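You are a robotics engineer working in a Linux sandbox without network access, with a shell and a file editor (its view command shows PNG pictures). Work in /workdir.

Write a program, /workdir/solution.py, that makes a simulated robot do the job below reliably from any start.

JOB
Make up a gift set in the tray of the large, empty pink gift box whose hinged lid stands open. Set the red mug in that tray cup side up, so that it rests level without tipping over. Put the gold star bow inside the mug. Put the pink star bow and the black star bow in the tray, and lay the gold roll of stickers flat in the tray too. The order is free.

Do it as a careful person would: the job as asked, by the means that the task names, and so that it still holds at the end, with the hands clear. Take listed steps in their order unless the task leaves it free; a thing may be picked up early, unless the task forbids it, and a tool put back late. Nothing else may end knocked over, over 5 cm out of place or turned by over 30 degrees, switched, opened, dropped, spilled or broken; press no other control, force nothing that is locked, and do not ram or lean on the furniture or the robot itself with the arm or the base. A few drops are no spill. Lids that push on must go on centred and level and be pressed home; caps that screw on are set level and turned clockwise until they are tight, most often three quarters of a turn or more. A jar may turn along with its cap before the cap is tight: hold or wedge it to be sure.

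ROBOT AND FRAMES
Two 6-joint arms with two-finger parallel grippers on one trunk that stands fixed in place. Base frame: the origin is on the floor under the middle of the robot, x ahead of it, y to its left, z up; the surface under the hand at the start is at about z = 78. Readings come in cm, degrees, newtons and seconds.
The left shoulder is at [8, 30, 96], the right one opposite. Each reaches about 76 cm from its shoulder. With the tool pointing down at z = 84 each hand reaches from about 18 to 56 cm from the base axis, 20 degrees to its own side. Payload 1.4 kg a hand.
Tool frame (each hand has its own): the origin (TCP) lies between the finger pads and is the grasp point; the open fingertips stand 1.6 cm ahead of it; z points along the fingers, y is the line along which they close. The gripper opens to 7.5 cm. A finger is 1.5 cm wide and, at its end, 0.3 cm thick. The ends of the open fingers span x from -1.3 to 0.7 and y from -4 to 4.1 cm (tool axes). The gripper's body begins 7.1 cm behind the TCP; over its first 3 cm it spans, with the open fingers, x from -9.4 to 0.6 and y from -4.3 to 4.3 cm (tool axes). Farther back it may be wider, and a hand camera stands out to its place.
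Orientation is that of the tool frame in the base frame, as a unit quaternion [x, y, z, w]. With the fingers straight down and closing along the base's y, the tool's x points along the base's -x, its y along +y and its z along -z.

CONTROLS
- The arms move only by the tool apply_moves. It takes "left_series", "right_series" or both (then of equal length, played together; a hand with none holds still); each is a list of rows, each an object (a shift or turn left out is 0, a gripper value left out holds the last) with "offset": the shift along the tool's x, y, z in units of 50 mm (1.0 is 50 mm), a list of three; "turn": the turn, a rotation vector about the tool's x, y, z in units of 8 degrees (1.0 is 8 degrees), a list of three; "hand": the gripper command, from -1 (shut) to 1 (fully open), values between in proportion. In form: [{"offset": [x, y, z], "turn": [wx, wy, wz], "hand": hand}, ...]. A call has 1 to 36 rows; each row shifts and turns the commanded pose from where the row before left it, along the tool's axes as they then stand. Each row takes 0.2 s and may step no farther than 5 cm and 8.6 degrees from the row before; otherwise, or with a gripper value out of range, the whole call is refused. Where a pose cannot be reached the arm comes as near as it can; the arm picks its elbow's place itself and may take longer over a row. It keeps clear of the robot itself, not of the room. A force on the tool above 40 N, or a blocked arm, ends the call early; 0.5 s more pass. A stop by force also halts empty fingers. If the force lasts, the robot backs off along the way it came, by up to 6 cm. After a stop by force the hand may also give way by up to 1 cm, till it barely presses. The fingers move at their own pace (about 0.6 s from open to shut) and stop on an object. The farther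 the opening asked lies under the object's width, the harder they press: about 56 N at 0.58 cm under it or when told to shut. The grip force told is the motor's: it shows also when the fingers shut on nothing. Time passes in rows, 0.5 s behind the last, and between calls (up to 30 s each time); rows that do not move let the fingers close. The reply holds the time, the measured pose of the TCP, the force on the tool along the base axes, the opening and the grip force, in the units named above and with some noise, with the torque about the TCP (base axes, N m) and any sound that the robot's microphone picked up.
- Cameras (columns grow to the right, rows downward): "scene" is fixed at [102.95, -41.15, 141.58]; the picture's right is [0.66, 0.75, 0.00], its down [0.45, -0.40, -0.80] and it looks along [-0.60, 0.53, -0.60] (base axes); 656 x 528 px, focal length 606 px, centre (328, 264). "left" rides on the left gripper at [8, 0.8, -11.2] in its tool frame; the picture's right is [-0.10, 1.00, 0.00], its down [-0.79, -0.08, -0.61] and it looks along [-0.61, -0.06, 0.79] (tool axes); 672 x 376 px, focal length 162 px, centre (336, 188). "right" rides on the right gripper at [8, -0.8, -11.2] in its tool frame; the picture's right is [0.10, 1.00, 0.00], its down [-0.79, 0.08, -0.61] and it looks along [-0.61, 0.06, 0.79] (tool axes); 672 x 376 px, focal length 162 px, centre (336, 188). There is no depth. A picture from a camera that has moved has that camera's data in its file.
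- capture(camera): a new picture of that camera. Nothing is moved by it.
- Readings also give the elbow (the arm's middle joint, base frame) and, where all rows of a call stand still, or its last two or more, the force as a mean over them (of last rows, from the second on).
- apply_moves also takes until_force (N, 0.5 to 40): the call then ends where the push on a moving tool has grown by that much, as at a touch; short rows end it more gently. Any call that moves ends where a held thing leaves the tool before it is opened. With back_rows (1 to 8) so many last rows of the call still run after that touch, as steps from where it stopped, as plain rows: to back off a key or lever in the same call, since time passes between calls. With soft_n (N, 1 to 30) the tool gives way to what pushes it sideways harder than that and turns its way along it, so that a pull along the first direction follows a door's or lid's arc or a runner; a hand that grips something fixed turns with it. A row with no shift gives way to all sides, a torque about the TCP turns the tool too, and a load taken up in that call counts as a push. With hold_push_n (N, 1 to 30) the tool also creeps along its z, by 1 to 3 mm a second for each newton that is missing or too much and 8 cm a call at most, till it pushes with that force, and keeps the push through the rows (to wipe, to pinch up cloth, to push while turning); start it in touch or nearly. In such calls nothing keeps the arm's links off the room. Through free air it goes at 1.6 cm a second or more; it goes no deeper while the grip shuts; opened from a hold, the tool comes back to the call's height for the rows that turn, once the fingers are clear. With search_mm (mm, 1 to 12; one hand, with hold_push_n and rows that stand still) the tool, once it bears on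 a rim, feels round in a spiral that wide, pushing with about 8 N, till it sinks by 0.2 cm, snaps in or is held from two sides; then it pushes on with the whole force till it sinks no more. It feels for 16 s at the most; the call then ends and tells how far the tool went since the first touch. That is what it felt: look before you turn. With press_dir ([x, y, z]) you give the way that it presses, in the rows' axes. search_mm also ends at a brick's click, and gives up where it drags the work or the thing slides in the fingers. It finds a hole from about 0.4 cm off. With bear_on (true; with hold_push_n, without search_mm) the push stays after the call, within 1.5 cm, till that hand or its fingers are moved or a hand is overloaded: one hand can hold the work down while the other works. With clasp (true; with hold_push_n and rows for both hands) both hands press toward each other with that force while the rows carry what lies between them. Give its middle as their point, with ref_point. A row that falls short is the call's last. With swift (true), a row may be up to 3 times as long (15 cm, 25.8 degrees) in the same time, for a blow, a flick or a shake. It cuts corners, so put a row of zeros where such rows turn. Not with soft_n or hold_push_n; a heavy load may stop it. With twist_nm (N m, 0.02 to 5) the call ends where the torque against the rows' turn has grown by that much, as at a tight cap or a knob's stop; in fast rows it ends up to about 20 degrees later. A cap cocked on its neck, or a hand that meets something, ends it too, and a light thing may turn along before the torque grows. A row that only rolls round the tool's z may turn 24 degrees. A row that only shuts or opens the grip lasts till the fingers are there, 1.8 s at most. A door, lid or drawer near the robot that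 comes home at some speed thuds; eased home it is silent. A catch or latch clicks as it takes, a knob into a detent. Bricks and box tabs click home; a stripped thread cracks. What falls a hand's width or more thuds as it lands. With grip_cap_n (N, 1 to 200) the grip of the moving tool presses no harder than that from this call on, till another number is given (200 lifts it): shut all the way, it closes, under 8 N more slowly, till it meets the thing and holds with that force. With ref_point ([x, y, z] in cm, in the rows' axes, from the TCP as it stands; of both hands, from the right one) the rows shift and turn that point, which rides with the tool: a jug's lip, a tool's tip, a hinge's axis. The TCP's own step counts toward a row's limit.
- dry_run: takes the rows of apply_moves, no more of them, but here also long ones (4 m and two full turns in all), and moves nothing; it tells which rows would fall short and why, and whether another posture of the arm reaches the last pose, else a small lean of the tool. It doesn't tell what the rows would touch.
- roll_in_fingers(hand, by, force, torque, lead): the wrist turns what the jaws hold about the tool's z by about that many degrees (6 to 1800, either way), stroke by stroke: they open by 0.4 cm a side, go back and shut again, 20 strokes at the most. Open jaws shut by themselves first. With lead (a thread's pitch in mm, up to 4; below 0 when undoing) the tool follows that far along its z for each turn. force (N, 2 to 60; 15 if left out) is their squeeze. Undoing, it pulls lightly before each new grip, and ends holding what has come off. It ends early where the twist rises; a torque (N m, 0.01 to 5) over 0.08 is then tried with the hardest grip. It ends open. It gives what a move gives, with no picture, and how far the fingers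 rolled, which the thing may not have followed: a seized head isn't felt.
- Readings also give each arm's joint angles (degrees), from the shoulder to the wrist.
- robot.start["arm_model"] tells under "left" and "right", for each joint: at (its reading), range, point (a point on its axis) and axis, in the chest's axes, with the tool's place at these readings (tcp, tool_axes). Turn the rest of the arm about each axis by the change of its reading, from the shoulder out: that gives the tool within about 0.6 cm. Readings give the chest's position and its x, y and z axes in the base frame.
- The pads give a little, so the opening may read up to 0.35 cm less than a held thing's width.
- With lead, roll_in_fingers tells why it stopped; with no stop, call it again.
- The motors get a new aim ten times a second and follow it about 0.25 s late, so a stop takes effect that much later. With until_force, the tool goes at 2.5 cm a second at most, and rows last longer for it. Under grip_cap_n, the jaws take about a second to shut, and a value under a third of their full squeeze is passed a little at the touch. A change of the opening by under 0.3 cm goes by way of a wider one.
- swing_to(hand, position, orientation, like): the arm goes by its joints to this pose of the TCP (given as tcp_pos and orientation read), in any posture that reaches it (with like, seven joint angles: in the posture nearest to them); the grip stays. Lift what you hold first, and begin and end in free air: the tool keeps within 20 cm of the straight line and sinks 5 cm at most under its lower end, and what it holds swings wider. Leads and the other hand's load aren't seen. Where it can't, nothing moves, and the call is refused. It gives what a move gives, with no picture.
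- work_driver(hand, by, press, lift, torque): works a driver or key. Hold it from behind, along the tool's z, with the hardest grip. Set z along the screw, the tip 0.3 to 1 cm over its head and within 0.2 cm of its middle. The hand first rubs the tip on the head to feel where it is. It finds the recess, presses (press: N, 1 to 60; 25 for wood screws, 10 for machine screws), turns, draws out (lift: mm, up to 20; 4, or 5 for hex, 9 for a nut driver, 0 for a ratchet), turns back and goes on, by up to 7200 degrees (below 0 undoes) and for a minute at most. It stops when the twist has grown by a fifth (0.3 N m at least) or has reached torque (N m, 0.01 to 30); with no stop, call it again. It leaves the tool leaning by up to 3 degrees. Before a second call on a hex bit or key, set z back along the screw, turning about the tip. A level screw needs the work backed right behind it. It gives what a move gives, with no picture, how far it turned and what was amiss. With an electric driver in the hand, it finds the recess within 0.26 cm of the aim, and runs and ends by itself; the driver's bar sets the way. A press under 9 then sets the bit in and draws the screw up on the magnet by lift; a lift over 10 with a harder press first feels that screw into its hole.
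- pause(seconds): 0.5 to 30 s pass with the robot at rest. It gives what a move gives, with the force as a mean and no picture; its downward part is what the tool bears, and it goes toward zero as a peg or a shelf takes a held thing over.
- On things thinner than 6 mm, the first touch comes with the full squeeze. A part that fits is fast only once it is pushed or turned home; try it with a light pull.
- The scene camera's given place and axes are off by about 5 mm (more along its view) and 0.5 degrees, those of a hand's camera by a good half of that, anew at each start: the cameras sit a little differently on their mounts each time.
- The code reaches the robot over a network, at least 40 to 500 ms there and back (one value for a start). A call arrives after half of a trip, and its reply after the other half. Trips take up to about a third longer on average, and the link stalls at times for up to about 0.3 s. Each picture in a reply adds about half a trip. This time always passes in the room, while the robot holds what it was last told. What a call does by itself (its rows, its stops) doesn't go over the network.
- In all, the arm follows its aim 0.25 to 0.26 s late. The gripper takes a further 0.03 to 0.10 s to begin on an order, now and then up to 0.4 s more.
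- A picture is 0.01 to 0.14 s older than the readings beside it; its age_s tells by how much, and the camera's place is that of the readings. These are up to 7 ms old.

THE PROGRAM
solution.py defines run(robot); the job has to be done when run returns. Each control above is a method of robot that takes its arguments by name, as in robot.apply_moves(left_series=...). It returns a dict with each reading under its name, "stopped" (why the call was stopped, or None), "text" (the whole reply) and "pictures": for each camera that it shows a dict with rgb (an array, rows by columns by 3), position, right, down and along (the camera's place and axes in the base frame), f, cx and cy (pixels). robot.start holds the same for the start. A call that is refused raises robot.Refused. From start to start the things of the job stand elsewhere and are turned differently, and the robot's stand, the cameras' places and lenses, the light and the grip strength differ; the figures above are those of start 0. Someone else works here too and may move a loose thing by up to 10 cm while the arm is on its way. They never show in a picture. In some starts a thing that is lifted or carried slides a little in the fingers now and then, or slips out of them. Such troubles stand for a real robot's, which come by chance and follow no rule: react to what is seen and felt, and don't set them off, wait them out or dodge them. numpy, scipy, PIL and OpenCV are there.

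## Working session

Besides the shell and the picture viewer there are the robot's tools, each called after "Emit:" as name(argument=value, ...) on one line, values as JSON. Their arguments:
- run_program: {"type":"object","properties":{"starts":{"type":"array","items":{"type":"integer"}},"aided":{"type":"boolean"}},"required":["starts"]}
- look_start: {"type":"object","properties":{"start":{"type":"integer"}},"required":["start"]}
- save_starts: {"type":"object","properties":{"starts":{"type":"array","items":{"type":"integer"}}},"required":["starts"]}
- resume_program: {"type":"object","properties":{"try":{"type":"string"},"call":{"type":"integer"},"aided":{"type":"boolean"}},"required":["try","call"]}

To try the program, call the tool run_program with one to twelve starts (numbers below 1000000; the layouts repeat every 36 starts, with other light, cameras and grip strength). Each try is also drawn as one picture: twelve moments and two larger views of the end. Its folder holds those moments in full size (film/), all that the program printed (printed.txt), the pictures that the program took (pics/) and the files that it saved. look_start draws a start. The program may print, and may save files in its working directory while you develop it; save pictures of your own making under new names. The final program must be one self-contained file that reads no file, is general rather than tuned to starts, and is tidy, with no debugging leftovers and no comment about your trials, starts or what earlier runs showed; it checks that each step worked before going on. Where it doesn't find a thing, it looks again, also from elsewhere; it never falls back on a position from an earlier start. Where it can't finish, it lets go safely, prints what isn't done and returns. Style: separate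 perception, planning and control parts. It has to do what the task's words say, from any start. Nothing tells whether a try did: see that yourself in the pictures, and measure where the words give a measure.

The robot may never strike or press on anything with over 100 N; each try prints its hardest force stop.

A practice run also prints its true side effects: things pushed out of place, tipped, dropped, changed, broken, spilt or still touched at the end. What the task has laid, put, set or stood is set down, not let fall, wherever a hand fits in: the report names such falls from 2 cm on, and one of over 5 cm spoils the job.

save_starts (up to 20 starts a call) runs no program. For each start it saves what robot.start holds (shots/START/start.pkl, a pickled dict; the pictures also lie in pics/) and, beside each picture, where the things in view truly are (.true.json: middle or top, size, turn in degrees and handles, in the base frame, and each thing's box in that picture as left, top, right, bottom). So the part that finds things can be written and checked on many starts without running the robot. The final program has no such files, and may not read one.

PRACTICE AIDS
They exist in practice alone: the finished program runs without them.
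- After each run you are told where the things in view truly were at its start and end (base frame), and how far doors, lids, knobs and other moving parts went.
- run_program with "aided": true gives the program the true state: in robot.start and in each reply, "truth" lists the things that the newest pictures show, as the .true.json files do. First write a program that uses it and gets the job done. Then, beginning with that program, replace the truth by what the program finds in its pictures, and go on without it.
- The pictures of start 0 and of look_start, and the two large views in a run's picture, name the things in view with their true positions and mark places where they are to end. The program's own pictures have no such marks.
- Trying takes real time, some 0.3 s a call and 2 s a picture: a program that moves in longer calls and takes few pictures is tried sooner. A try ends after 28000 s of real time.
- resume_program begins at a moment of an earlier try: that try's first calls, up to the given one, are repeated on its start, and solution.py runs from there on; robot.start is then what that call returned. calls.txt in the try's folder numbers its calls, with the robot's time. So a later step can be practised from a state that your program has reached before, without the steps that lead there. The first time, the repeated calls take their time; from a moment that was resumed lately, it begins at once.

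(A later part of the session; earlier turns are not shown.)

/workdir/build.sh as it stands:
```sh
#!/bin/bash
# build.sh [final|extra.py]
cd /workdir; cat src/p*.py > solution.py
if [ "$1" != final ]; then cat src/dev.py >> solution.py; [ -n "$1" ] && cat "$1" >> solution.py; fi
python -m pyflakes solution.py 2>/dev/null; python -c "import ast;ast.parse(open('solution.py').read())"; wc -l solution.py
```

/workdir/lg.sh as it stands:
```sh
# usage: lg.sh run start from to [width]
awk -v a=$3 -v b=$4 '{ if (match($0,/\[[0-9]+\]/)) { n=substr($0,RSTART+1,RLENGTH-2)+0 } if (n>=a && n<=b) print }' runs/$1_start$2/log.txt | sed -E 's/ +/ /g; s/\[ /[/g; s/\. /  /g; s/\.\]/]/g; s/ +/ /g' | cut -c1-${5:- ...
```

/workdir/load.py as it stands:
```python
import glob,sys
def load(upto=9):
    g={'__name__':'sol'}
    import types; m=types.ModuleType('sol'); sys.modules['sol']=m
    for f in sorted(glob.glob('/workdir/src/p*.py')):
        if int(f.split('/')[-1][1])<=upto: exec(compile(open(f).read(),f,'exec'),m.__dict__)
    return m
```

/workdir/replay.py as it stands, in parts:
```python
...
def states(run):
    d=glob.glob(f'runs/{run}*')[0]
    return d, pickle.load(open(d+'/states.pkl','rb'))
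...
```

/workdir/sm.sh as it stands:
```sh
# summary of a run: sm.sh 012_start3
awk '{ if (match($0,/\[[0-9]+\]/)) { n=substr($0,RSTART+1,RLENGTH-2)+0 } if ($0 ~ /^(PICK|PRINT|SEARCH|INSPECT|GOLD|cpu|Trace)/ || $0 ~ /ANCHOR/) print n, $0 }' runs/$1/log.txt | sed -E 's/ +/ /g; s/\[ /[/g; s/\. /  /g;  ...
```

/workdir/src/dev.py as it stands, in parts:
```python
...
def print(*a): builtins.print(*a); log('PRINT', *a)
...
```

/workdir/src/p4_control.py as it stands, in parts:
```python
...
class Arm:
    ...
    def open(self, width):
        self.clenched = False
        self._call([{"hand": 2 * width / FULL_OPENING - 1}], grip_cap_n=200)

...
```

Emit:
run_program(starts=[130,143,147], aided=true)

```text
start 130: the program ran to its end; ended at 454 s after 296 calls; force stops 1, the hardest at 40 N; side effects: none; picture: runs/027_start130/film.png
truly, at the start (base frame, cm): mug middle [57.0, 18.9, 82.7], turned 34.0 degrees; pink large magnetic gift box tray top [72.0, -14.0, 78.2], turned -92.0 degrees; star bow middle [47.3, 29.3, 78.9], turned 180.0 degrees; star bow middle [30.5, 13.6, 78.9], turned -154.0 degrees; star bow middle [38.1, 27.4, 78.9], turned 98.0 degrees; seal sticker roll middle [31.5, -23.1, 79.5], turned -48.0 degrees; cord offcut middle [41.9, -32.0, 78.2]; black rag middle [42.4, -8.0, 78.2]; ribbon spool middle [63.0, 54.0, 79.4], turned -164.0 degrees; large magnetic gift box middle [72.0, -14.0, 81.5], turned -92.0 degrees; gold magnetic gift box ribbon tab middle [80.8, 20.0, 79.3], turned to 0.0 degrees (shut -150.0, open 150.0)
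truly, at the end (base frame, cm): mug middle [68.1, -3.6, 83.0], turned -4.0 degrees; pink large magnetic gift box tray top [72.0, -14.0, 78.2], turned -92.0 degrees; star bow middle [68.7, -10.7, 79.2], turned 145.0 degrees; star bow middle [68.8, -17.6, 79.2], turned 44.0 degrees; seal sticker roll middle [67.7, -25.1, 79.8], turned -118.0 degrees; cord offcut middle [41.9, -32.0, 78.2]; ribbon spool middle [63.0, 54.0, 79.4], turned -164.0 degrees
truly, parts that move: gold magnetic gift box ribbon tab turns from -150 (shut) to 150 (open) degrees: 0 at the start, 0 to 0 on the way, 0 at the end; gold magnetic gift box lid turns from 0 (shut) to 125 (open) degrees: -0 at the start, -0 to -0 on the way, -0 at the end; pink sliding gift box ribbon tab turns from -150 (shut) to 150 (open) degrees: -0 at the start, -0 to -0 on the way, -0 at the end; pink sliding gift box drawer slides from 0 (shut) to 100 (open) mm: -0 at the start, -0 to -0 on the way, -0 at the end; pink large magnetic gift box lid turns from 0 (shut) to 125 (open) degrees: 125 at the start, 125 to 125 on the way, 125 at the end; pink large magnetic gift box ribbon tab turns from -150 (shut) to 150 (open) degrees: -124.6 at the start, -124.6 to -124.6 on the way, -124.6 at the end
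Setback: injected slip of gold star bow
Setback: injected slip of gold roll of stickers
Setback: injected slip of pink star bow
Setback: injected slip of black star bow
Setback: the left arm was stopped: stopped in row 1 (left hand): the force on the tool passed its limit at 40 N (the readings are from after the stop); the commanded pose is now the measured one
Setback: injected slip of red mug
The gift set is made up.

start 143: the program ran to its end; ended at 855 s after 618 calls; force stops 0; side effects: mug tipped; mug was dropped, not set down; picture: runs/027_start143/film.png
truly, at the start (base frame, cm): mug middle [52.1, 21.1, 82.7], turned -87.0 degrees; pink large magnetic gift box tray top [67.0, -14.0, 78.2], turned -92.0 degrees; star bow middle [30.5, 27.2, 78.9], turned -118.0 degrees; star bow middle [28.5, 17.9, 78.9], turned 115.0 degrees; star bow middle [42.7, 20.8, 78.9], turned -70.0 degrees; seal sticker roll middle [31.8, -23.8, 79.5], turned 145.0 degrees; cord offcut middle [36.9, -32.0, 78.2]; black rag middle [37.4, -8.0, 78.2]; ribbon spool middle [58.0, 54.0, 79.4], turned -164.0 degrees; large magnetic gift box middle [67.0, -14.0, 81.5], turned -92.0 degrees; gold magnetic gift box ribbon tab middle [75.8, 20.0, 79.3], turned to 0.0 degrees (shut -150.0, open 150.0); pink sliding gift box ribbon tab middle [78.4, 44.0, 80.3], turned to -0.0 degrees (shut -150.0, open 150.0); gold magnetic gift box lid middle [80.8, 20.0, 82.9], turned to -0.0 degrees (shut 0.0, open 125.0); sliding gift box middle [56.0, 70.0, 80.2], turned -180.0 degrees; magnetic gift box middle [82.0, 20.0, 80.5], turned -90.0 degrees
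truly, at the end (base frame, cm): mug middle [60.8, 26.3, 81.1], turned 105.0 degrees; pink large magnetic gift box tray top [67.0, -14.1, 78.2], turned -92.0 degrees; star bow middle [73.5, -23.6, 79.2], turned 29.0 degrees; star bow middle [44.0, -11.4, 79.1], turned -22.0 degrees; seal sticker roll middle [63.0, -14.0, 79.8], turned 129.0 degrees; cord offcut middle [36.9, -32.0, 78.2]; ribbon spool middle [58.0, 54.0, 79.4], turned -164.0 degrees; sliding gift box middle [56.0, 70.0, 80.2], turned -180.0 degrees; smoothing block middle [56.0, 87.0, 79.1], turned -100.0 degrees
truly, parts that move: gold magnetic gift box ribbon tab turns from -150 (shut) to 150 (open) degrees: 0 at the start, 0 to 0 on the way, 0 at the end; pink sliding gift box ribbon tab turns from -150 (shut) to 150 (open) degrees: -0 at the start, -0 to -0 on the way, -0 at the end; gold magnetic gift box lid turns from 0 (shut) to 125 (open) degrees: -0 at the start, -0 to -0 on the way, -0 at the end; pink sliding gift box drawer slides from 0 (shut) to 100 (open) mm: -0 at the start, -0 to -0 on the way, -0 at the end; pink large magnetic gift box lid turns from 0 (shut) to 125 (open) degrees: 125 at the start, 125 to 125 on the way, 125 at the end; pink large magnetic gift box ribbon tab turns from -150 (shut) to 150 (open) degrees: -124.6 at the start, -125.3 to -124.6 on the way, -125.3 at the end; pink magnetic gift box lid turns from 0 (shut) to 125 (open) degrees: -0 at the start, -0 to -0 on the way, -0 at the end; pink magnetic gift box ribbon tab turns from -150 (shut) to 150 (open) degrees: 0 at the start, 0 to 0 on the way, 0 at the end
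Setback: the gold star bow is not where it was
Setback: injected slip of gold star bow
Setback: injected slip of gold roll of stickers
Setback: the gold roll of stickers met something on its way down
Setback: injected slip of pink star bow
Setback: injected slip of black star bow
Setback: injected slip of red mug
Setback: the fingers did not get the black star bow
Setback: the fingers did not get the red mug
Setback: the red mug is not where it was
Setback: the fingers did not get the red mug
Setback: the fingers did not get the red mug
Setback: the fingers did not get the red mug
Setback: the fingers did not get the red mug
Not done: black star bow, red mug

start 147: the program ran to its end; ended at 1226 s after 637 calls; force stops 0; side effects: mug tipped; picture: runs/027_start147/film.png
truly, at the start (base frame, cm): mug middle [74.0, 13.6, 82.7], turned -168.0 degrees; pink large magnetic gift box tray top [77.0, -14.0, 78.2], turned -92.0 degrees; star bow middle [48.6, 20.0, 78.9], turned 79.0 degrees; star bow middle [49.0, 7.2, 78.9], turned -103.0 degrees; star bow middle [36.9, 20.1, 78.9], turned 146.0 degrees; seal sticker roll middle [43.4, -21.8, 79.5], turned 170.0 degrees; cord offcut middle [46.9, -32.0, 78.2]; black rag middle [47.4, -8.0, 78.2]; ribbon spool middle [68.0, 54.0, 79.4], turned -164.0 degrees; large magnetic gift box middle [77.0, -14.0, 81.5], turned -92.0 degrees
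truly, at the end (base frame, cm): mug middle [67.7, 20.5, 81.1], turned -138.0 degrees; pink large magnetic gift box tray top [77.0, -14.0, 78.2], turned -92.0 degrees; star bow middle [70.2, 20.2, 81.0], turned 40.0 degrees; star bow middle [70.0, -18.5, 79.2], turned 143.0 degrees; star bow middle [73.6, -23.4, 79.2], turned 92.0 degrees; seal sticker roll middle [74.6, -14.0, 79.8], turned 16.0 degrees; cord offcut middle [46.9, -32.0, 78.2]; ribbon spool middle [68.0, 54.0, 79.4], turned -164.0 degrees; sliding gift box middle [66.0, 70.0, 80.2], turned -180.0 degrees
truly, parts that move: gold magnetic gift box ribbon tab turns from -150 (shut) to 150 (open) degrees: 0 at the start, 0 to 0 on the way, 0 at the end; gold magnetic gift box lid turns from 0 (shut) to 125 (open) degrees: -0 at the start, -0 to -0 on the way, -0 at the end; pink large magnetic gift box lid turns from 0 (shut) to 125 (open) degrees: 125 at the start, 125 to 125 on the way, 125 at the end; pink sliding gift box drawer slides from 0 (shut) to 100 (open) mm: -0 at the start, -0 to -0 on the way, -0 at the end; pink sliding gift box ribbon tab turns from -150 (shut) to 150 (open) degrees: -0 at the start, -0 to -0 on the way, -0 at the end; pink large magnetic gift box ribbon tab turns from -150 (shut) to 150 (open) degrees: -124.6 at the start, -124.6 to -124.6 on the way, -124.6 at the end; pink magnetic gift box lid turns from 0 (shut) to 125 (open) degrees: -0 at the start, -0 to -0 on the way, -0 at the end; pink magnetic gift box ribbon tab turns from -150 (shut) to 150 (open) degrees: 0 at the start, 0 to 0 on the way, 0 at the end
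Setback: injected slip of gold star bow
Setback: injected slip of gold roll of stickers
Setback: the right arm was stopped: stopped in row 4 (right hand): the held thing left the tool; the commanded pose is now the measured one
Setback: injected slip of pink star bow
Setback: injected slip of black star bow
Setback: injected slip of red mug
Setback: the fingers did not get the red mug
Not done: gold star bow, red mug
```

```bash
cd /workdir; for s in 130 143 147; do echo == $s; ./sm.sh 027_start$s | uniq -f1 | grep -v "injected slip" | cut -c1-110; done
```

```text
== 130
6 PICK gold star bow left [19 20 0] rim 0 -> red mug [54.58 18.44 87.5 ] cost 0.2
23 PRINT INJECT gold star bow 2 [52.08 23 94.18]
28 PICK gold star bow left [21 25 0] rim 0 -> red mug [55.67 17.76 86.92] cost 0.1
59 PICK gold roll of stickers right [56 40 -0] rim 0 -> tray [67.95 -10.71 78.3 ] cost 3.5
74 PRINT INJECT gold roll of stickers 1 [30.13 -23.35 88.75]
80 PICK gold roll of stickers right [56 45 0] rim 0 -> tray [67.51 -25.04 78.3 ] cost 5.0
110 PICK pink star bow right [61 40 0] rim 0 -> tray [68.79 -8.61 79.3 ] cost 4.3
128 PRINT INJECT pink star bow 1 [30.36 13.2 86.01]
134 PICK pink star bow right [62 40 0] rim 0 -> tray [68.75 -10.03 79.3 ] cost 3.4
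165 PICK black star bow left [-4 20 0] rim 0 -> table [33 9 78] cost 6.0
182 PRINT INJECT black star bow 0 [36.94 27.56 81.13]
196 PRINT Setback: the left arm was stopped: stopped in row 1 (left hand): the force on the tool passed its li
200 PICK black star bow right [59 45 -0] rim 0 -> tray [68.53 -17.16 79.3 ] cost 4.6
236 PICK red mug left [8 60 0] rim 1 -> tray [65.92 -2.74 78.3 ] cost 3.3
252 PRINT INJECT red mug 0 [60.54 21.41 87.46]
259 PICK red mug left [-12 60 0] rim -1 -> tray [65.92 -2.74 78.3 ] cost 3.3
293 INSPECT [] set()
296 PRINT The gift set is made up.
296 cpu 78.327309363
== 143
1 PICK gold star bow left [-5 10 0] rim 0 -> red mug [51.88 23.28 87.5 ] cost 0.5
8 PRINT Setback: the gold star bow is not where it was
10 PICK gold star bow left [-0 20 -0] rim 0 -> red mug [51.88 23.28 87.5 ] cost 0.0
28 PRINT INJECT gold star bow 1 [36.35 30.9 86.68]
34 PICK gold star bow left [0 20 0] rim 0 -> red mug [51.88 23.28 87.5 ] cost 0.0
64 GOLD True
67 PICK gold roll of stickers right [33 25 0] rim 0 -> tray [60.11 -13.75 78.3 ] cost 0.8
82 PRINT INJECT gold roll of stickers 0 [30.81 -24.03 81.98]
93 PRINT Setback: the gold roll of stickers met something on its way down
97 PICK gold roll of stickers right [9 35 0] rim 0 -> tray [63.09 -13.86 78.3 ] cost 0.5
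128 PICK pink star bow right [85 30 -0] rim 0 -> tray [63.52 -23.16 78.3 ] cost 1.1
142 PRINT INJECT pink star bow 0 [28.16 16.1 80.3 ]
162 PICK pink star bow right [58 40 -0] rim 0 -> tray [72.37 -23.49 78.3 ] cost 1.9
193 PICK black star bow right [54 45 0] rim 0 -> tray [62.04 -23.1 78.3 ] cost 1.1
213 PRINT INJECT black star bow 2 [54.17 -8.11 90.31]
218 SEARCH ['black star bow'] set()
238 GOLD True
267 PICK red mug left [-8 55 0] rim 1 -> tray [61.22 -3.02 78.3 ] cost 1.9
286 PRINT INJECT red mug 2 [60.35 10.48 100.78]
292 SEARCH ['black star bow', 'red mug'] set()
337 PICK black star bow right [27 30 0] rim 0 -> tray [62.04 -23.1 78.3 ] cost 2.3
353 PRINT Setback: the fingers did not get the black star bow
358 PICK red mug left [-10 30 0] rim -1 -> table [42 9 78] cost 2.0
381 PRINT Setback: the fingers did not get the red mug
384 PICK red mug left [-66 30 0] rim -1 -> table [30 9 78] cost 5.9
388 PRINT Setback: the red mug is not where it was
389 SEARCH ['black star bow', 'red mug'] set()
438 PICK red mug left [-13 30 0] rim -1 -> table [30 9 78] cost 2.1
464 PRINT Setback: the fingers did not get the red mug
467 PICK red mug left [27 45 0] rim -1 -> table [36 9 78] cost 2.9
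488 PRINT Setback: the fingers did not get the red mug
491 PICK red mug left [-53 35 -0] rim -1 -> table [30 9 78] cost 3.2
516 PRINT Setback: the fingers did not get the red mug
519 SEARCH ['black star bow', 'red mug'] set()
567 SEARCH ['red mug'] set()
589 PICK red mug left [-31 30 0] rim -1 -> table [27 9 78] cost 2.2
612 PRINT Setback: the fingers did not get the red mug
615 SEARCH ['red mug'] set()
618 PRINT Not done: black star bow, red mug
618 cpu 177.610870271
== 147
6 PICK gold star bow left [-34 45 0] rim 0 -> red mug [76 13.66 87.5 ] cost 2.4
21 PRINT INJECT gold star bow 0 [48.64 20.38 81.12]
39 PICK gold star bow left [-38 45 -0] rim 0 -> red mug [76 13.66 87.5 ] cost 2.2
69 PICK gold roll of stickers right [13 45 -0] rim 0 -> tray [75.11 -14.12 79.3 ] cost 5.4
85 PRINT INJECT gold roll of stickers 2 [61.68 -17.45 91.39]
90 PICK gold roll of stickers right [-26 45 -0] rim 0 -> tray [75.11 -14.12 79.3 ] cost 5.8
105 PRINT Setback: the right arm was stopped: stopped in row 4 (right hand): the held thing left the tool; the
106 PICK gold roll of stickers right [-24 45 0] rim 0 -> tray [75.11 -14.12 79.3 ] cost 5.5
137 PICK pink star bow right [40 40 -0] rim 0 -> tray [73.93 -26.21 78.3 ] cost 3.6
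155 PRINT INJECT pink star bow 2 [61.94 -16.51 91.5 ]
160 SEARCH ['pink star bow'] set()
208 PICK black star bow right [58 40 0] rim 0 -> tray [74.04 -23.36 79.3 ] cost 2.6
227 PRINT INJECT black star bow 1 [36.18 20.58 86.28]
234 SEARCH ['pink star bow'] set()
282 PICK black star bow right [59 40 -0] rim 0 -> tray [74.04 -23.36 79.3 ] cost 2.6
317 PICK red mug left [7 65 0] rim 1 -> table [36 18 78] cost 10.2
333 PRINT INJECT red mug 1 [75.05 17.67 90.48]
338 SEARCH ['pink star bow', 'red mug'] set()
387 PICK red mug left [-9 55 0] rim 1 -> table [42 9 78] cost 33.2
410 PRINT Setback: the fingers did not get the red mug
413 SEARCH ['pink star bow', 'red mug'] set()
461 PICK pink star bow right [23 35 -0] rim 0 -> tray [69.78 -18.91 81.3 ] cost 20.9
491 SEARCH ['red mug'] set()
636 PRINT Not done: gold star bow, red mug
636 cpu 146.010127415
```

```bash
cd /workdir && grep -l "left the tool\|slipped out" runs/*/log.txt; ls -d runs/*start* | wc -l; cat > t_slide.py <<'E'
from replay import *
for d in sorted(glob.glob('runs/0[0-9][0-9]_*')):
    if not (int(sys.argv[1])<=int(d[5:8])<=int(sys.argv[2])): continue
    try: st=pickle.load(open(d+'/states.pkl','rb'))
    except Exception: continue
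    o=[]
    for e in st:
        s=pickle.loads(e[3])
        if e[1]=='scene' or not s['held'] or not e[4]: continue
        a=s['arms'][e[1]]; nm={'red mug':'mug','gold roll of stickers':'seal sticker roll'}.get(s['held'],'star bow')
        for t in e[4]:
            if t['name']==nm and np.linalg.norm(np.array(t['centre'])-a['read']['p'])<(9 if nm=='mug' else 4.5) and t['centre'][2]>82:
                dz=t['centre'][2]-a['read']['p'][2]
                if (t.get('tilt') or 0)>(6 if nm=='mug' else 25) or (nm!='mug' and dz<-2.3): o.append(f"{e[0]}:{nm[:4]} tilt{t.get('tilt')} dz{dz:.1f}")
    if o: print(d[5:],o)
E
python t_slide.py 9 26; ./lg.sh 027 130 181 199 150 | grep -v truth
```

```text
runs/016_start21/log.txt
runs/016_start4/log.txt
runs/027_start147/log.txt
66
009_start0 ['152:mug tilt7 dz-4.7', '208:mug tilt8 dz-4.7', '284:mug tilt7 dz-5.7', '286:mug tilt7 dz-5.3', '331:mug tilt7 dz-5.0', '333:mug tilt8 dz-5.2', '335:mug tilt7 dz-5.0', '338:mug tilt10 dz-4.9', '340:mug tilt9 dz-4.9', '342:mug tilt8 dz-4.8', '376:mug tilt7 dz-4.8', '378:mug tilt7 dz-5.4', '380:mug tilt7 dz-5.0', '381:mug tilt7 dz-5.0', '383:mug tilt7 dz-4.9', '430:mug tilt7 dz-5.0', '498:mug tilt8 dz-4.5', '500:mug tilt9 dz-4.5', '502:mug tilt8 dz-4.5', '503:mug tilt8 dz-4.5', '505:mug tilt8 dz-4.5', '507:mug tilt8 dz-4.8', '509:mug tilt8 dz-4.5', '585:mug tilt8 dz-4.2', '587:mug tilt7 dz-5.3', '588:mug tilt7 dz-5.2', '590:mug tilt9 dz-5.4', '592:mug tilt8 dz-5.3', '594:mug tilt7 dz-5.3', '645:mug tilt9 dz-5.6', '647:mug tilt9 dz-5.6', '649:mug tilt10 dz-5.8', '679:mug tilt8 dz-4.3', '681:mug tilt8 dz-4.7', '683:mug tilt8 dz-5.1', '685:mug tilt7 dz-4.8', '687:mug tilt8 dz-4.7', '718:mug tilt8 dz-4.9', '720:mug tilt7 dz-4.8']
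009_start1 ['176:mug tilt7 dz-5.5']
009_start3 ['147:mug tilt8 dz-4.3', '149:mug tilt9 dz-4.3', '199:mug tilt9 dz-6.9', '201:mug tilt7 dz-5.9', '203:mug tilt10 dz-7.7', '246:mug tilt7 dz-4.5', '248:mug tilt7 dz-5.2', '250:mug tilt7 dz-5.2', '252:mug tilt7 dz-5.2', '467:mug tilt8 dz-5.3', '469:mug tilt9 dz-5.4', '471:mug tilt8 dz-5.4', '472:mug tilt8 dz-5.4', '474:mug tilt9 dz-5.6', '476:mug tilt8 dz-5.7', '478:mug tilt9 dz-5.7', '521:mug tilt8 dz-6.9', '525:mug tilt7 dz-5.3']
013_start9 ['20:star tilt10 dz-2.7', '23:star tilt9 dz-2.8']
016_start21 ['168:mug tilt10 dz-6.5', '169:mug tilt10 dz-6.5']
016_start3 ['168:mug tilt8 dz-6.6']
016_start9 ['26:star tilt10 dz-2.7', '29:star tilt10 dz-2.7', '192:mug tilt8 dz-4.6']
017_start14 ['162:mug tilt8 dz-5.5']
017_start30 ['60:seal tilt5 dz-3.1', '90:star tilt10 dz-2.7', '131:star tilt10 dz-2.9']
020_start65 ['154:mug tilt13 dz-4.0']
020_start81 ['36:star tilt4 dz-3.4', '39:star tilt5 dz-3.4']
026_start81 ['47:star tilt5 dz-3.4', '50:star tilt15 dz-3.6', '52:star tilt15 dz-3.6']
 [181] t287.5 l rows 1 at [37.35 27.57 79.82] [-4 20 0] lag [0.41 0.08 0.37] [0.1 -0.4 -0.5 0.1 0 -0.3] F [0 1 3] w 4.96 g 24.3 
 [182] t288.7 l rows 2 at [36.94 27.56 81.13] [-4 19 0] lag [-0.41 -0.01 -1.49] [-0.1 2.3 1 -2.1 0.1 -0.1] F [-1 0 -3] w 4.96 g 24.1 
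PRINT INJECT black star bow 0 [36.94 27.56 81.13]
 [183] t290.4 l rows 4 at [36.96 27.57 81.16] [-4 19 0] lag [-0.39 0 -1.46] [-0.1 2.3 0.9 -2 0.1 -0.1] F [0 0 -2] w 5.98 g 0.1 
 [184] t292.1 l rows 1 at [37.05 27.56 81.25] [-4 19 0] lag [-0.3 -0.01 -1.37] [-0.1 2.2 0.9 -2.1 0.1 -0.1] F [3 0 -0] w 4.75 g 24.2 
 [185] t293.7 l rows 4 at [37.05 27.56 81.25] [-4 19 0] lag [-0.3 -0.01 -1.37] [-0.1 2.2 0.9 -2.1 0.1 -0.1] F [3 1 0] w 4.75 g 24.5 
PRINT Setback: injected slip of black star bow
RECOVER ['black star bow'] set()
 [187] t296.6 l rows 5 at [36.77 27.58 90.8 ] [-4 18 0] lag [-0.28 0.02 -0.7 ] [0 0.6 0.9 -0.6 -0 -0.1] F [-1 -1 -4] w 4.75 g 24.0 
SET table None
 [188] t298.4 l rows 3 at [35.66 21.22 91.06] [-16 19 -0] lag [-0.07 0.14 -0.44] [0.2 0.8 -0 0.1 -0.1 0 ] F [3 -1 0] w 4.75 g 24.0 
LOOK [190] left True twist [1 3.5 -2.1] shift [-0.55 0.51 0.09] grip [0.45 0 2.05] up [0.02 -0.01 1 ] | red mu[62.3 17.8] gold r[67.7 -25.2] pink s[67
 [191] t302.1 l rows 4 at [35.99 20.88 82.39] [-17 20 0] lag [0.26 -0.2 0.31] [-0.3 -0.1 -0.7 0.4 0.2 -0 ] F [-0 1 2] w 4.75 g 24.3 
 [192] t303.2 l rows 1 at [35.57 21.14 82.07] [-17 20 0] lag [0.09 -0.13 0.21] [-0.2 -0.2 -0.4 0.4 0.1 0 ] F [-2 1 1] w 4.75 g 24.3 
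 settled 1 err [0.16 -0.06 0.01] rot 0.3
 [193] t304.2 l rows 1 at [35.7 21.11 81.32] [-17 20 0] lag [0.12 -0.16 0.45] [-0.3 -0.6 -0.4 0.8 0.1 -0.1] F [-3 2 3] w 4.75 g 24.0 
 [194] t305.2 l rows 1 at [35.87 21.13 81.19] [-17 20 0] lag [0.29 -0.14 1.32] [-0.2 -2 -1.2 2.5 0.1 -0 ] F [-3 0 11] w 4.75 g 23.4 
 [195] t306.2 l rows 1 at [36.12 21.06 81.11] [-17 21 0] lag [0.63 -0.21 2.25] [-0.2 -3.6 -1.7 3.8 0.2 -0 ] F [-4 1 19] w 4.78 g 23.7 
 lowered 3 err [-0.39 0.02 -1.03] rot 1.1
 [196] t307.3 l rows 1 at [35.85 21.11 79.97] [-17 21 0] lag [0.36 -0.16 1.11] [-0.3 -2 -0.5 1.3 0.3 -0 ] F [0 -0 0] w 5.96 g 0.0 stopped in row 1 (le
PRINT Setback: the left arm was stopped: stopped in row 1 (left hand): the force on the tool passed its limit at 40 N (the readings are from after the
 [197] t309.1 l rows 5 at [35.48 21.2 90.95] [-17 20 -0] lag [-0.37 0.09 -0.55] [0.2 0.2 0.9 -0.3 -0.4 -0.2] F [0 -0 -4] w 6.16 g 0.0 
LOOK [198] scene None | red mu[62.3 17.8] gold r[67.7 -25.2] pink s[67.9 -10.4] black [36.4 21 ] h3
```

```bash
cd /workdir && grep -h "left the tool\|slipped out" runs/016_start4/log.txt | cut -c1-200; ./build.sh
```

```text
PRINT Setback: the gold star bow slipped out
2140 solution.py
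```

Emit:
run_program(starts=[81,147,186,188,106,142,184,146], aided=true)

```text
start 81: the program ran to its end; ended at 330 s after 241 calls; force stops 0; side effects: none; picture: runs/028_start81/film.png
truly, at the start (base frame, cm): mug middle [68.2, 11.4, 82.7], turned -12.0 degrees; pink large magnetic gift box tray top [77.0, -24.0, 78.2], turned -92.0 degrees; star bow middle [48.2, 26.7, 78.9], turned -3.0 degrees; star bow middle [47.2, 1.4, 78.9], turned 101.0 degrees; star bow middle [35.8, 20.6, 78.9], turned 178.0 degrees; seal sticker roll middle [49.4, -32.3, 79.5], turned -128.0 degrees; cord offcut middle [46.9, -42.0, 78.2]; black rag middle [47.4, -18.0, 78.2]; ribbon spool middle [68.0, 44.0, 79.4], turned -164.0 degrees; large magnetic gift box middle [77.0, -24.0, 81.5], turned -92.0 degrees; sliding gift box middle [66.0, 60.0, 80.2], turned -180.0 degrees
truly, at the end (base frame, cm): mug middle [73.8, -13.0, 83.0], turned -1.0 degrees; pink large magnetic gift box tray top [77.0, -24.0, 78.2], turned -92.0 degrees; star bow middle [71.2, -12.8, 79.9], turned 0.0 degrees; star bow middle [74.6, -20.1, 79.2], turned 75.0 degrees; star bow middle [72.0, -27.4, 79.2], turned 116.0 degrees; seal sticker roll middle [72.8, -35.2, 79.8], turned -135.0 degrees; cord offcut middle [46.9, -42.0, 78.2]; sliding gift box middle [66.0, 60.0, 80.2], turned -180.0 degrees; ribbon spool middle [68.0, 44.0, 79.4], turned -164.0 degrees; black rag middle [47.4, -18.0, 78.2]; smoothing block middle [66.0, 77.0, 79.1], turned -100.0 degrees
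truly, parts that move: gold magnetic gift box ribbon tab turns from -150 (shut) to 150 (open) degrees: 0 at the start, 0 to 0 on the way, 0 at the end; pink magnetic gift box ribbon tab turns from -150 (shut) to 150 (open) degrees: 0 at the start, 0 to 0 on the way, 0 at the end; pink sliding gift box ribbon tab turns from -150 (shut) to 150 (open) degrees: -0 at the start, -0 to -0 on the way, -0 at the end; gold magnetic gift box lid turns from 0 (shut) to 125 (open) degrees: -0 at the start, -0 to -0 on the way, -0 at the end; pink sliding gift box drawer slides from 0 (shut) to 100 (open) mm: -0 at the start, -0 to -0 on the way, -0 at the end; pink large magnetic gift box lid turns from 0 (shut) to 125 (open) degrees: 125 at the start, 125 to 125 on the way, 125 at the end; pink large magnetic gift box ribbon tab turns from -150 (shut) to 150 (open) degrees: -124.6 at the start, -124.6 to -124.6 on the way, -124.6 at the end
Setback: no place for the red mug
The gift set is made up.

start 147: the program ran to its end; ended at 391 s after 218 calls; force stops 0; side effects: none; picture: runs/028_start147/film.png
truly, at the start (base frame, cm): mug middle [74.0, 13.6, 82.7], turned -168.0 degrees; pink large magnetic gift box tray top [77.0, -14.0, 78.2], turned -92.0 degrees; star bow middle [48.6, 20.0, 78.9], turned 79.0 degrees; star bow middle [49.0, 7.2, 78.9], turned -103.0 degrees; star bow middle [36.9, 20.1, 78.9], turned 146.0 degrees; seal sticker roll middle [43.4, -21.8, 79.5], turned 170.0 degrees; cord offcut middle [46.9, -32.0, 78.2]; black rag middle [47.4, -8.0, 78.2]; ribbon spool middle [68.0, 54.0, 79.4], turned -164.0 degrees; large magnetic gift box middle [77.0, -14.0, 81.5], turned -92.0 degrees
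truly, at the end (base frame, cm): mug middle [73.2, -3.6, 83.0], turned 37.0 degrees; pink large magnetic gift box tray top [77.0, -14.0, 78.2], turned -92.0 degrees; star bow middle [71.1, -4.8, 79.9], turned -105.0 degrees; star bow middle [73.6, -26.1, 79.2], turned -167.0 degrees; star bow middle [70.0, -20.1, 79.2], turned 76.0 degrees; seal sticker roll middle [74.0, -14.2, 79.8], turned 173.0 degrees; cord offcut middle [46.9, -32.0, 78.2]
truly, parts that move: gold magnetic gift box ribbon tab turns from -150 (shut) to 150 (open) degrees: 0 at the start, 0 to 0 on the way, 0 at the end; gold magnetic gift box lid turns from 0 (shut) to 125 (open) degrees: -0 at the start, -0 to -0 on the way, -0 at the end; pink large magnetic gift box lid turns from 0 (shut) to 125 (open) degrees: 125 at the start, 125 to 125 on the way, 125 at the end; pink sliding gift box drawer slides from 0 (shut) to 100 (open) mm: -0 at the start, -0 to -0 on the way, -0 at the end; pink sliding gift box ribbon tab turns from -150 (shut) to 150 (open) degrees: -0 at the start, -0 to -0 on the way, -0 at the end; pink large magnetic gift box ribbon tab turns from -150 (shut) to 150 (open) degrees: -124.6 at the start, -124.6 to -124.6 on the way, -124.6 at the end
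Setback: the gold star bow is not where it was
The gift set is made up.

start 186: the program ran to its end; ended at 410 s after 254 calls; force stops 0; side effects: none; picture: runs/028_start186/film.png
truly, at the start (base frame, cm): mug middle [57.4, 20.8, 82.7], turned 98.0 degrees; pink large magnetic gift box tray top [67.0, -14.0, 78.2], turned -92.0 degrees; star bow middle [37.9, 36.8, 78.9], turned 97.0 degrees; star bow middle [47.1, 4.7, 78.9], turned 83.0 degrees; star bow middle [22.6, 24.6, 79.0], turned -58.0 degrees; seal sticker roll middle [26.3, -24.4, 79.5], turned -122.0 degrees; cord offcut middle [36.9, -32.0, 78.2]; black rag middle [37.4, -8.0, 78.2]; ribbon spool middle [58.0, 54.0, 79.4], turned -164.0 degrees; large magnetic gift box middle [67.0, -14.0, 81.5], turned -92.0 degrees; gold magnetic gift box ribbon tab middle [75.8, 20.0, 79.3], turned to 0.0 degrees (shut -150.0, open 150.0); pink sliding gift box ribbon tab middle [78.4, 44.0, 80.3], turned to -0.0 degrees (shut -150.0, open 150.0); gold magnetic gift box lid middle [80.8, 20.0, 82.9], turned to -0.0 degrees (shut 0.0, open 125.0); sliding gift box middle [56.0, 70.0, 80.2], turned -180.0 degrees; magnetic gift box middle [82.0, 20.0, 80.5], turned -90.0 degrees
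truly, at the end (base frame, cm): mug middle [62.2, -3.7, 83.0], turned 25.0 degrees; pink large magnetic gift box tray top [67.0, -14.0, 78.2], turned -92.0 degrees; star bow middle [64.2, -23.4, 79.2], turned 43.0 degrees; star bow middle [73.8, -23.3, 79.2], turned 176.0 degrees; seal sticker roll middle [63.3, -14.0, 79.8], turned 177.0 degrees; ribbon spool middle [58.0, 54.0, 79.4], turned -164.0 degrees; cord offcut middle [36.9, -32.0, 78.2]; sliding gift box middle [56.0, 70.0, 80.2], turned -180.0 degrees; smoothing block middle [56.0, 87.0, 79.1], turned -100.0 degrees
truly, parts that move: gold magnetic gift box ribbon tab turns from -150 (shut) to 150 (open) degrees: 0 at the start, 0 to 0 on the way, 0 at the end; pink sliding gift box ribbon tab turns from -150 (shut) to 150 (open) degrees: -0 at the start, -0 to -0 on the way, -0 at the end; gold magnetic gift box lid turns from 0 (shut) to 125 (open) degrees: -0 at the start, -0 to -0 on the way, -0 at the end; pink magnetic gift box ribbon tab turns from -150 (shut) to 150 (open) degrees: 0 at the start, 0 to 0 on the way, 0 at the end; pink sliding gift box drawer slides from 0 (shut) to 100 (open) mm: -0 at the start, -0 to -0 on the way, -0 at the end; pink large magnetic gift box lid turns from 0 (shut) to 125 (open) degrees: 125 at the start, 125 to 125 on the way, 125 at the end; pink large magnetic gift box ribbon tab turns from -150 (shut) to 150 (open) degrees: -124.6 at the start, -124.6 to -124.6 on the way, -124.6 at the end
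Setback: the fingers did not get the black star bow
Setback: the fingers did not get the black star bow
Setback: the black star bow needs another grasp
Setback: the right arm was stopped: stopped in row 1 (right hand): the held thing left the tool; the commanded pose is now the measured one
The gift set is made up.

start 188: the program ran to its end; ended at 336 s after 231 calls; force stops 0; side effects: none; picture: runs/028_start188/film.png
truly, at the start (base frame, cm): mug middle [52.1, 15.5, 82.7], turned -65.0 degrees; pink large magnetic gift box tray top [62.0, -14.0, 78.2], turned -92.0 degrees; star bow middle [29.6, 29.4, 78.9], turned -9.0 degrees; star bow middle [30.2, 12.8, 78.9], turned -113.0 degrees; star bow middle [18.8, 14.3, 78.9], turned -105.0 degrees; seal sticker roll middle [29.9, -23.7, 79.5], turned -167.0 degrees; cord offcut middle [31.9, -32.0, 78.2]; black rag middle [32.4, -8.0, 78.2]; ribbon spool middle [53.0, 54.0, 79.4], turned -164.0 degrees; large magnetic gift box middle [62.0, -14.0, 81.5], turned -92.0 degrees; gold magnetic gift box ribbon tab middle [70.8, 20.0, 79.3], turned to 0.0 degrees (shut -150.0, open 150.0); pink sliding gift box ribbon tab middle [73.4, 44.0, 80.3], turned to -0.0 degrees (shut -150.0, open 150.0); gold magnetic gift box lid middle [75.8, 20.0, 82.9], turned to -0.0 degrees (shut 0.0, open 125.0); magnetic gift box middle [77.0, 20.0, 80.5], turned -90.0 degrees; sliding gift box middle [51.0, 70.0, 80.2], turned -180.0 degrees; pink sliding gift box drawer middle [80.8, 44.0, 79.8], slid to -0.0 (shut 0.0, open 10.0)
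truly, at the end (base frame, cm): mug middle [66.9, -18.1, 83.0], turned -82.0 degrees; pink large magnetic gift box tray top [62.0, -14.0, 78.2], turned -92.0 degrees; star bow middle [58.1, -4.8, 79.2], turned -127.0 degrees; star bow middle [58.2, -23.0, 79.2], turned -173.0 degrees; seal sticker roll middle [56.4, -13.9, 79.8], turned 130.0 degrees; ribbon spool middle [53.0, 54.0, 79.4], turned -164.0 degrees; sliding gift box middle [51.0, 70.0, 80.2], turned -180.0 degrees; cord offcut middle [31.9, -32.0, 78.2]; smoothing block middle [51.0, 87.0, 79.1], turned -100.0 degrees; pink magnetic gift box lid middle [69.6, 68.0, 83.9], turned to -0.0 degrees (shut 0.0, open 125.0); magnetic gift box middle [71.0, 68.0, 81.0], turned -90.0 degrees
truly, parts that move: gold magnetic gift box ribbon tab turns from -150 (shut) to 150 (open) degrees: 0 at the start, 0 to 0 on the way, 0 at the end; pink sliding gift box ribbon tab turns from -150 (shut) to 150 (open) degrees: -0 at the start, -0 to -0 on the way, -0 at the end; gold magnetic gift box lid turns from 0 (shut) to 125 (open) degrees: -0 at the start, -0 to -0 on the way, -0 at the end; pink sliding gift box drawer slides from 0 (shut) to 100 (open) mm: -0 at the start, -0 to -0 on the way, -0 at the end; pink magnetic gift box ribbon tab turns from -150 (shut) to 150 (open) degrees: 0 at the start, 0 to 0 on the way, 0 at the end; pink magnetic gift box lid turns from 0 (shut) to 125 (open) degrees: -0 at the start, -0 to -0 on the way, -0 at the end; pink large magnetic gift box lid turns from 0 (shut) to 125 (open) degrees: 125 at the start, 125 to 125 on the way, 125 at the end; pink large magnetic gift box ribbon tab turns from -150 (shut) to 150 (open) degrees: -124.6 at the start, -124.6 to -124.6 on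 the way, -124.6 at the end
Setback: the black star bow is not where it was
Setback: the black star bow is not where it was
The gift set is made up.

start 106: the program ran to its end; ended at 244 s after 169 calls; force stops 0; side effects: none; picture: runs/028_start106/film.png
truly, at the start (base frame, cm): mug middle [65.9, 8.3, 82.7], turned 75.0 degrees; pink large magnetic gift box tray top [67.0, -19.0, 78.2], turned -92.0 degrees; star bow middle [39.2, 26.3, 78.9], turned -105.0 degrees; star bow middle [29.1, 11.9, 78.9], turned -103.0 degrees; star bow middle [29.0, 20.8, 78.9], turned -172.0 degrees; seal sticker roll middle [34.3, -27.4, 79.5], turned -105.0 degrees; cord offcut middle [36.9, -37.0, 78.2]; black rag middle [37.4, -13.0, 78.2]; ribbon spool middle [58.0, 49.0, 79.4], turned -164.0 degrees; large magnetic gift box middle [67.0, -19.0, 81.5], turned -92.0 degrees; sliding gift box middle [56.0, 65.0, 80.2], turned -180.0 degrees; gold magnetic gift box ribbon tab middle [75.8, 15.0, 79.3], turned to 0.0 degrees (shut -150.0, open 150.0); pink sliding gift box ribbon tab middle [78.4, 39.0, 80.3], turned to -0.0 degrees (shut -150.0, open 150.0); gold magnetic gift box lid middle [80.8, 15.0, 82.9], turned to -0.0 degrees (shut 0.0, open 125.0); pink magnetic gift box ribbon tab middle [68.3, 63.0, 79.6], turned to 0.0 degrees (shut -150.0, open 150.0)
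truly, at the end (base frame, cm): mug middle [62.5, -7.2, 83.0], turned 26.0 degrees; pink large magnetic gift box tray top [66.9, -19.0, 78.2], turned -92.0 degrees; star bow middle [71.0, -24.3, 79.2], turned -137.0 degrees; star bow middle [63.3, -28.1, 79.2], turned 126.0 degrees; seal sticker roll middle [63.0, -18.9, 79.8], turned -120.0 degrees; cord offcut middle [36.9, -37.0, 78.2]; ribbon spool middle [58.0, 49.0, 79.4], turned -164.0 degrees
truly, parts that move: gold magnetic gift box ribbon tab turns from -150 (shut) to 150 (open) degrees: 0 at the start, 0 to 0 on the way, 0 at the end; pink sliding gift box ribbon tab turns from -150 (shut) to 150 (open) degrees: -0 at the start, -0 to -0 on the way, -0 at the end; gold magnetic gift box lid turns from 0 (shut) to 125 (open) degrees: -0 at the start, -0 to -0 on the way, -0 at the end; pink magnetic gift box ribbon tab turns from -150 (shut) to 150 (open) degrees: 0 at the start, 0 to 0 on the way, 0 at the end; pink large magnetic gift box lid turns from 0 (shut) to 125 (open) degrees: 125 at the start, 125 to 125 on the way, 125 at the end; pink large magnetic gift box ribbon tab turns from -150 (shut) to 150 (open) degrees: -124.6 at the start, -125.1 to -124.6 on the way, -125.1 at the end; pink sliding gift box drawer slides from 0 (shut) to 100 (open) mm: -0 at the start, -0 to -0 on the way, -0 at the end
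The gift set is made up.

start 142: the program ran to its end; ended at 262 s after 191 calls; force stops 0; side effects: none; picture: runs/028_start142/film.png
truly, at the start (base frame, cm): mug middle [65.9, 8.3, 82.7], turned 75.0 degrees; pink large magnetic gift box tray top [67.0, -19.0, 78.2], turned -92.0 degrees; star bow middle [39.2, 26.3, 78.9], turned -105.0 degrees; star bow middle [29.1, 11.9, 78.9], turned -103.0 degrees; star bow middle [29.0, 20.8, 78.9], turned -172.0 degrees; seal sticker roll middle [34.3, -27.4, 79.5], turned -105.0 degrees; cord offcut middle [36.9, -37.0, 78.2]; black rag middle [37.4, -13.0, 78.2]; ribbon spool middle [58.0, 49.0, 79.4], turned -164.0 degrees; large magnetic gift box middle [67.0, -19.0, 81.5], turned -92.0 degrees; sliding gift box middle [56.0, 65.0, 80.2], turned -180.0 degrees; gold magnetic gift box ribbon tab middle [75.8, 15.0, 79.3], turned to 0.0 degrees (shut -150.0, open 150.0); pink sliding gift box ribbon tab middle [78.4, 39.0, 80.3], turned to -0.0 degrees (shut -150.0, open 150.0); gold magnetic gift box lid middle [80.8, 15.0, 82.9], turned to -0.0 degrees (shut 0.0, open 125.0); pink magnetic gift box ribbon tab middle [68.3, 63.0, 79.6], turned to 0.0 degrees (shut -150.0, open 150.0)
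truly, at the end (base frame, cm): mug middle [73.6, -22.6, 83.0], turned 67.0 degrees; pink large magnetic gift box tray top [67.0, -19.0, 78.2], turned -92.0 degrees; star bow middle [73.5, -24.4, 79.9], turned -127.0 degrees; star bow middle [64.3, -9.9, 79.2], turned -166.0 degrees; star bow middle [63.5, -28.4, 79.2], turned 62.0 degrees; seal sticker roll middle [63.1, -19.0, 79.8], turned -76.0 degrees; cord offcut middle [36.9, -37.0, 78.2]; sliding gift box middle [56.0, 65.0, 80.2], turned -180.0 degrees; ribbon spool middle [58.0, 49.0, 79.4], turned -164.0 degrees; smoothing block middle [56.0, 82.0, 79.1], turned -100.0 degrees
truly, parts that move: gold magnetic gift box ribbon tab turns from -150 (shut) to 150 (open) degrees: 0 at the start, 0 to 0 on the way, 0 at the end; pink sliding gift box ribbon tab turns from -150 (shut) to 150 (open) degrees: -0 at the start, -0 to -0 on the way, -0 at the end; gold magnetic gift box lid turns from 0 (shut) to 125 (open) degrees: -0 at the start, -0 to -0 on the way, -0 at the end; pink magnetic gift box ribbon tab turns from -150 (shut) to 150 (open) degrees: 0 at the start, 0 to 0 on the way, 0 at the end; pink large magnetic gift box lid turns from 0 (shut) to 125 (open) degrees: 125 at the start, 125 to 125 on the way, 125 at the end; pink large magnetic gift box ribbon tab turns from -150 (shut) to 150 (open) degrees: -124.6 at the start, -124.6 to -124.6 on the way, -124.6 at the end; pink sliding gift box drawer slides from 0 (shut) to 100 (open) mm: -0 at the start, -0 to -0 on the way, -0 at the end
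Setback: the gold star bow is not where it was
Setback: the fingers did not get the black star bow
The gift set is made up.

start 184: the program ran to its end; ended at 331 s after 176 calls; force stops 0; side effects: none; picture: runs/028_start184/film.png
truly, at the start (base frame, cm): mug middle [67.0, -20.1, 82.7], turned 64.0 degrees; pink large magnetic gift box tray top [51.6, -57.3, 78.2], turned -137.0 degrees; star bow middle [64.1, 3.0, 78.9], turned -150.0 degrees; star bow middle [58.0, -26.6, 78.9], turned -50.0 degrees; star bow middle [37.7, -14.2, 78.9], turned -1.0 degrees; seal sticker roll middle [26.7, -44.5, 79.5], turned 52.0 degrees; black rag middle [34.9, -32.1, 78.2]; cord offcut middle [17.6, -48.7, 78.2]; large magnetic gift box middle [51.6, -57.3, 81.5], turned -137.0 degrees
truly, at the end (base frame, cm): mug middle [57.5, -58.2, 83.0], turned 31.0 degrees; pink large magnetic gift box tray top [51.6, -57.3, 78.2], turned -137.0 degrees; star bow middle [56.5, -59.2, 79.9], turned 162.0 degrees; star bow middle [49.3, -68.3, 79.2], turned -114.0 degrees; star bow middle [54.1, -50.6, 79.2], turned -30.0 degrees; seal sticker roll middle [42.5, -58.2, 79.8], turned 29.0 degrees; cord offcut middle [17.6, -48.7, 78.2]; large magnetic gift box middle [51.6, -57.3, 81.5], turned -137.0 degrees; black rag middle [34.9, -32.1, 78.2]; pink large magnetic gift box lid middle [65.8, -72.5, 96.8], turned to 125.0 degrees (shut 0.0, open 125.0)
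truly, parts that move: pink large magnetic gift box lid turns from 0 (shut) to 125 (open) degrees: 125 at the start, 125 to 125 on the way, 125 at the end; gold magnetic gift box lid turns from 0 (shut) to 125 (open) degrees: -0 at the start, -0 to -0 on the way, -0 at the end; pink sliding gift box ribbon tab turns from -150 (shut) to 150 (open) degrees: -0 at the start, -0 to -0 on the way, -0 at the end; pink sliding gift box drawer slides from 0 (shut) to 100 (open) mm: -0 at the start, -0 to -0 on the way, -0 at the end; gold magnetic gift box ribbon tab turns from -150 (shut) to 150 (open) degrees: 0 at the start, 0 to 0 on the way, 0 at the end; pink large magnetic gift box ribbon tab turns from -150 (shut) to 150 (open) degrees: -124.6 at the start, -124.6 to -124.6 on the way, -124.6 at the end
The gift set is made up.

start 146: the program ran to its end; ended at 256 s after 171 calls; force stops 0; side effects: none; picture: runs/028_start146/film.png
truly, at the start (base frame, cm): mug middle [66.1, 28.6, 82.7], turned 127.0 degrees; pink large magnetic gift box tray top [72.0, -9.0, 78.2], turned -92.0 degrees; star bow middle [45.2, 24.7, 78.9], turned 160.0 degrees; star bow middle [49.3, 12.4, 78.9], turned -139.0 degrees; star bow middle [28.4, 20.2, 78.9], turned 148.0 degrees; seal sticker roll middle [52.7, -21.2, 79.5], turned -61.0 degrees; cord offcut middle [41.9, -27.0, 78.2]; black rag middle [42.4, -3.0, 78.2]; ribbon spool middle [63.0, 59.0, 79.4], turned -164.0 degrees; large magnetic gift box middle [72.0, -9.0, 81.5], turned -92.0 degrees; gold magnetic gift box ribbon tab middle [80.8, 25.0, 79.3], turned to 0.0 degrees (shut -150.0, open 150.0)
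truly, at the end (base frame, cm): mug middle [67.2, 1.4, 83.0], turned 48.0 degrees; pink large magnetic gift box tray top [72.0, -9.0, 78.2], turned -92.0 degrees; star bow middle [69.6, -19.7, 79.2], turned 165.0 degrees; star bow middle [65.5, -14.0, 79.2], turned 62.0 degrees; seal sticker roll middle [67.9, -7.4, 79.8], turned -92.0 degrees; cord offcut middle [41.9, -27.0, 78.2]; ribbon spool middle [63.0, 59.0, 79.4], turned -164.0 degrees
truly, parts that move: gold magnetic gift box ribbon tab turns from -150 (shut) to 150 (open) degrees: 0 at the start, 0 to 0 on the way, 0 at the end; gold magnetic gift box lid turns from 0 (shut) to 125 (open) degrees: -0 at the start, -0 to -0 on the way, -0 at the end; pink sliding gift box ribbon tab turns from -150 (shut) to 150 (open) degrees: -0 at the start, -0 to -0 on the way, -0 at the end; pink sliding gift box drawer slides from 0 (shut) to 100 (open) mm: -0 at the start, -0 to -0 on the way, -0 at the end; pink large magnetic gift box lid turns from 0 (shut) to 125 (open) degrees: 125 at the start, 125 to 125 on the way, 125 at the end; pink large magnetic gift box ribbon tab turns from -150 (shut) to 150 (open) degrees: -124.6 at the start, -124.7 to -124.6 on the way, -124.7 at the end
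The gift set is made up.
```

```bash
cd /workdir; for s in 81 186 142 188; do echo == $s; ./sm.sh 028_start$s | uniq -f1 | cut -c1-110; done
```

```text
== 81
6 PICK gold star bow left [-4 30 0] rim 0 -> red mug [64.29 12 87.5 ] cost 0.5
40 PICK gold roll of stickers right [-23 45 0] rim 0 -> tray [71.24 -35.53 79.3 ] cost 3.8
71 PICK pink star bow right [39 40 0] rim 0 -> tray [72.51 -20.53 79.3 ] cost 3.2
99 PICK black star bow right [61 35 0] rim 0 -> tray [70.8 -27.61 79.3 ] cost 2.3
132 PICK red mug left [-37 40 0] rim -1 -> table [42 24 78] cost 5.5
164 PICK red mug right [56 55 -0] rim -1 -> tray [69.7 -13.24 78.3 ] cost 3.2
184 PRINT Setback: no place for the red mug
205 PICK red mug right [8 55 0] rim -1 -> tray [69.7 -13.24 78.3 ] cost 3.3
238 INSPECT [] set()
241 PRINT The gift set is made up.
241 cpu 60.608324763
== 186
1 PICK gold star bow left [33 25 0] rim 0 -> red mug [58.32 20.15 87.5 ] cost 0.5
33 GOLD True
36 PICK gold roll of stickers right [77 35 0] rim 0 -> tray [63.75 -13.28 78.3 ] cost 2.5
68 PICK pink star bow right [40 30 0] rim 0 -> tray [64.14 -22.57 78.3 ] cost 0.7
96 PICK black star bow right [112 45 0] rim 0 -> tray [73 -22.94 78.3 ] cost 3.4
117 PRINT Setback: the fingers did not get the black star bow
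120 PICK black star bow right [110 40 0] rim 0 -> tray [73 -22.94 78.3 ] cost 2.9
134 PRINT Setback: the fingers did not get the black star bow
137 PICK black star bow right [71 25 0] rim 0 -> tray [73 -22.94 78.3 ] cost 3.8
141 PRINT Setback: the black star bow needs another grasp
143 PICK black star bow left [24 -0 0] rim 0 -> table [27 18 78] cost 5.7
171 PICK black star bow right [66 40 0] rim 0 -> tray [73 -22.94 78.3 ] cost 2.2
185 PRINT Setback: the right arm was stopped: stopped in row 1 (right hand): the held thing left the tool; the
188 PICK black star bow right [65 40 0] rim 0 -> tray [73 -22.94 78.3 ] cost 2.2
218 PICK red mug left [29 55 0] rim -1 -> tray [61.85 -3.86 78.3 ] cost 2.5
251 INSPECT [] set()
254 PRINT The gift set is made up.
254 cpu 82.271395334
== 142
0 SEARCH ['gold roll of stickers'] set()
9 PICK gold star bow left [-8 40 0] rim 0 -> red mug [65.21 6.06 87.5 ] cost 1.5
16 PRINT Setback: the gold star bow is not where it was
18 PICK gold star bow left [-4 40 0] rim 0 -> red mug [65.21 6.06 87.5 ] cost 0.9
49 PICK gold roll of stickers right [-17 35 0] rim 0 -> tray [63.18 -20.03 78.3 ] cost 1.1
77 PICK pink star bow right [60 40 -0] rim 0 -> tray [64.25 -10.79 79.3 ] cost 2.3
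110 PICK black star bow right [84 30 0] rim 0 -> tray [62.2 -29.28 78.3 ] cost 0.6
124 PRINT Setback: the fingers did not get the black star bow
127 PICK black star bow right [66 40 0] rim 0 -> tray [62.2 -29.28 78.3 ] cost 0.7
155 PICK red mug right [11 65 0] rim -1 -> tray [72.77 -25.35 78.3 ] cost 6.0
188 INSPECT [] set()
191 PRINT The gift set is made up.
191 cpu 60.518696522000006
== 188
0 SEARCH ['gold roll of stickers'] set()
5 PICK gold star bow left [1 10 0] rim 0 -> red mug [51.38 18.51 87.5 ] cost 0.3
36 GOLD True
39 PICK gold roll of stickers right [58 30 0] rim 0 -> tray [56.65 -12.8 78.3 ] cost 1.6
67 PICK pink star bow right [41 25 0] rim 0 -> tray [57.82 -3.57 78.3 ] cost 0.9
99 PICK black star bow left [76 10 0] rim 0 -> table [27 12 78] cost 2.4
104 PRINT Setback: the black star bow is not where it was
106 PICK red mug right [47 55 -0] rim 1 -> tray [67.78 -15.41 78.3 ] cost 1.7
141 SEARCH ['black star bow'] set()
144 PICK black star bow left [25 25 -0] rim 0 -> table [33 6 78] cost 2.4
148 PRINT Setback: the black star bow is not where it was
149 SEARCH ['black star bow'] set()
162 PICK black star bow left [-8 -0 0] rim 0 -> table [27 12 78] cost 4.8
189 PICK black star bow right [64 25 -0] rim 0 -> tray [57.07 -22.09 78.3 ] cost 0.6
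228 INSPECT [] set()
231 PRINT The gift set is made up.
231 cpu 82.77897232299999
```

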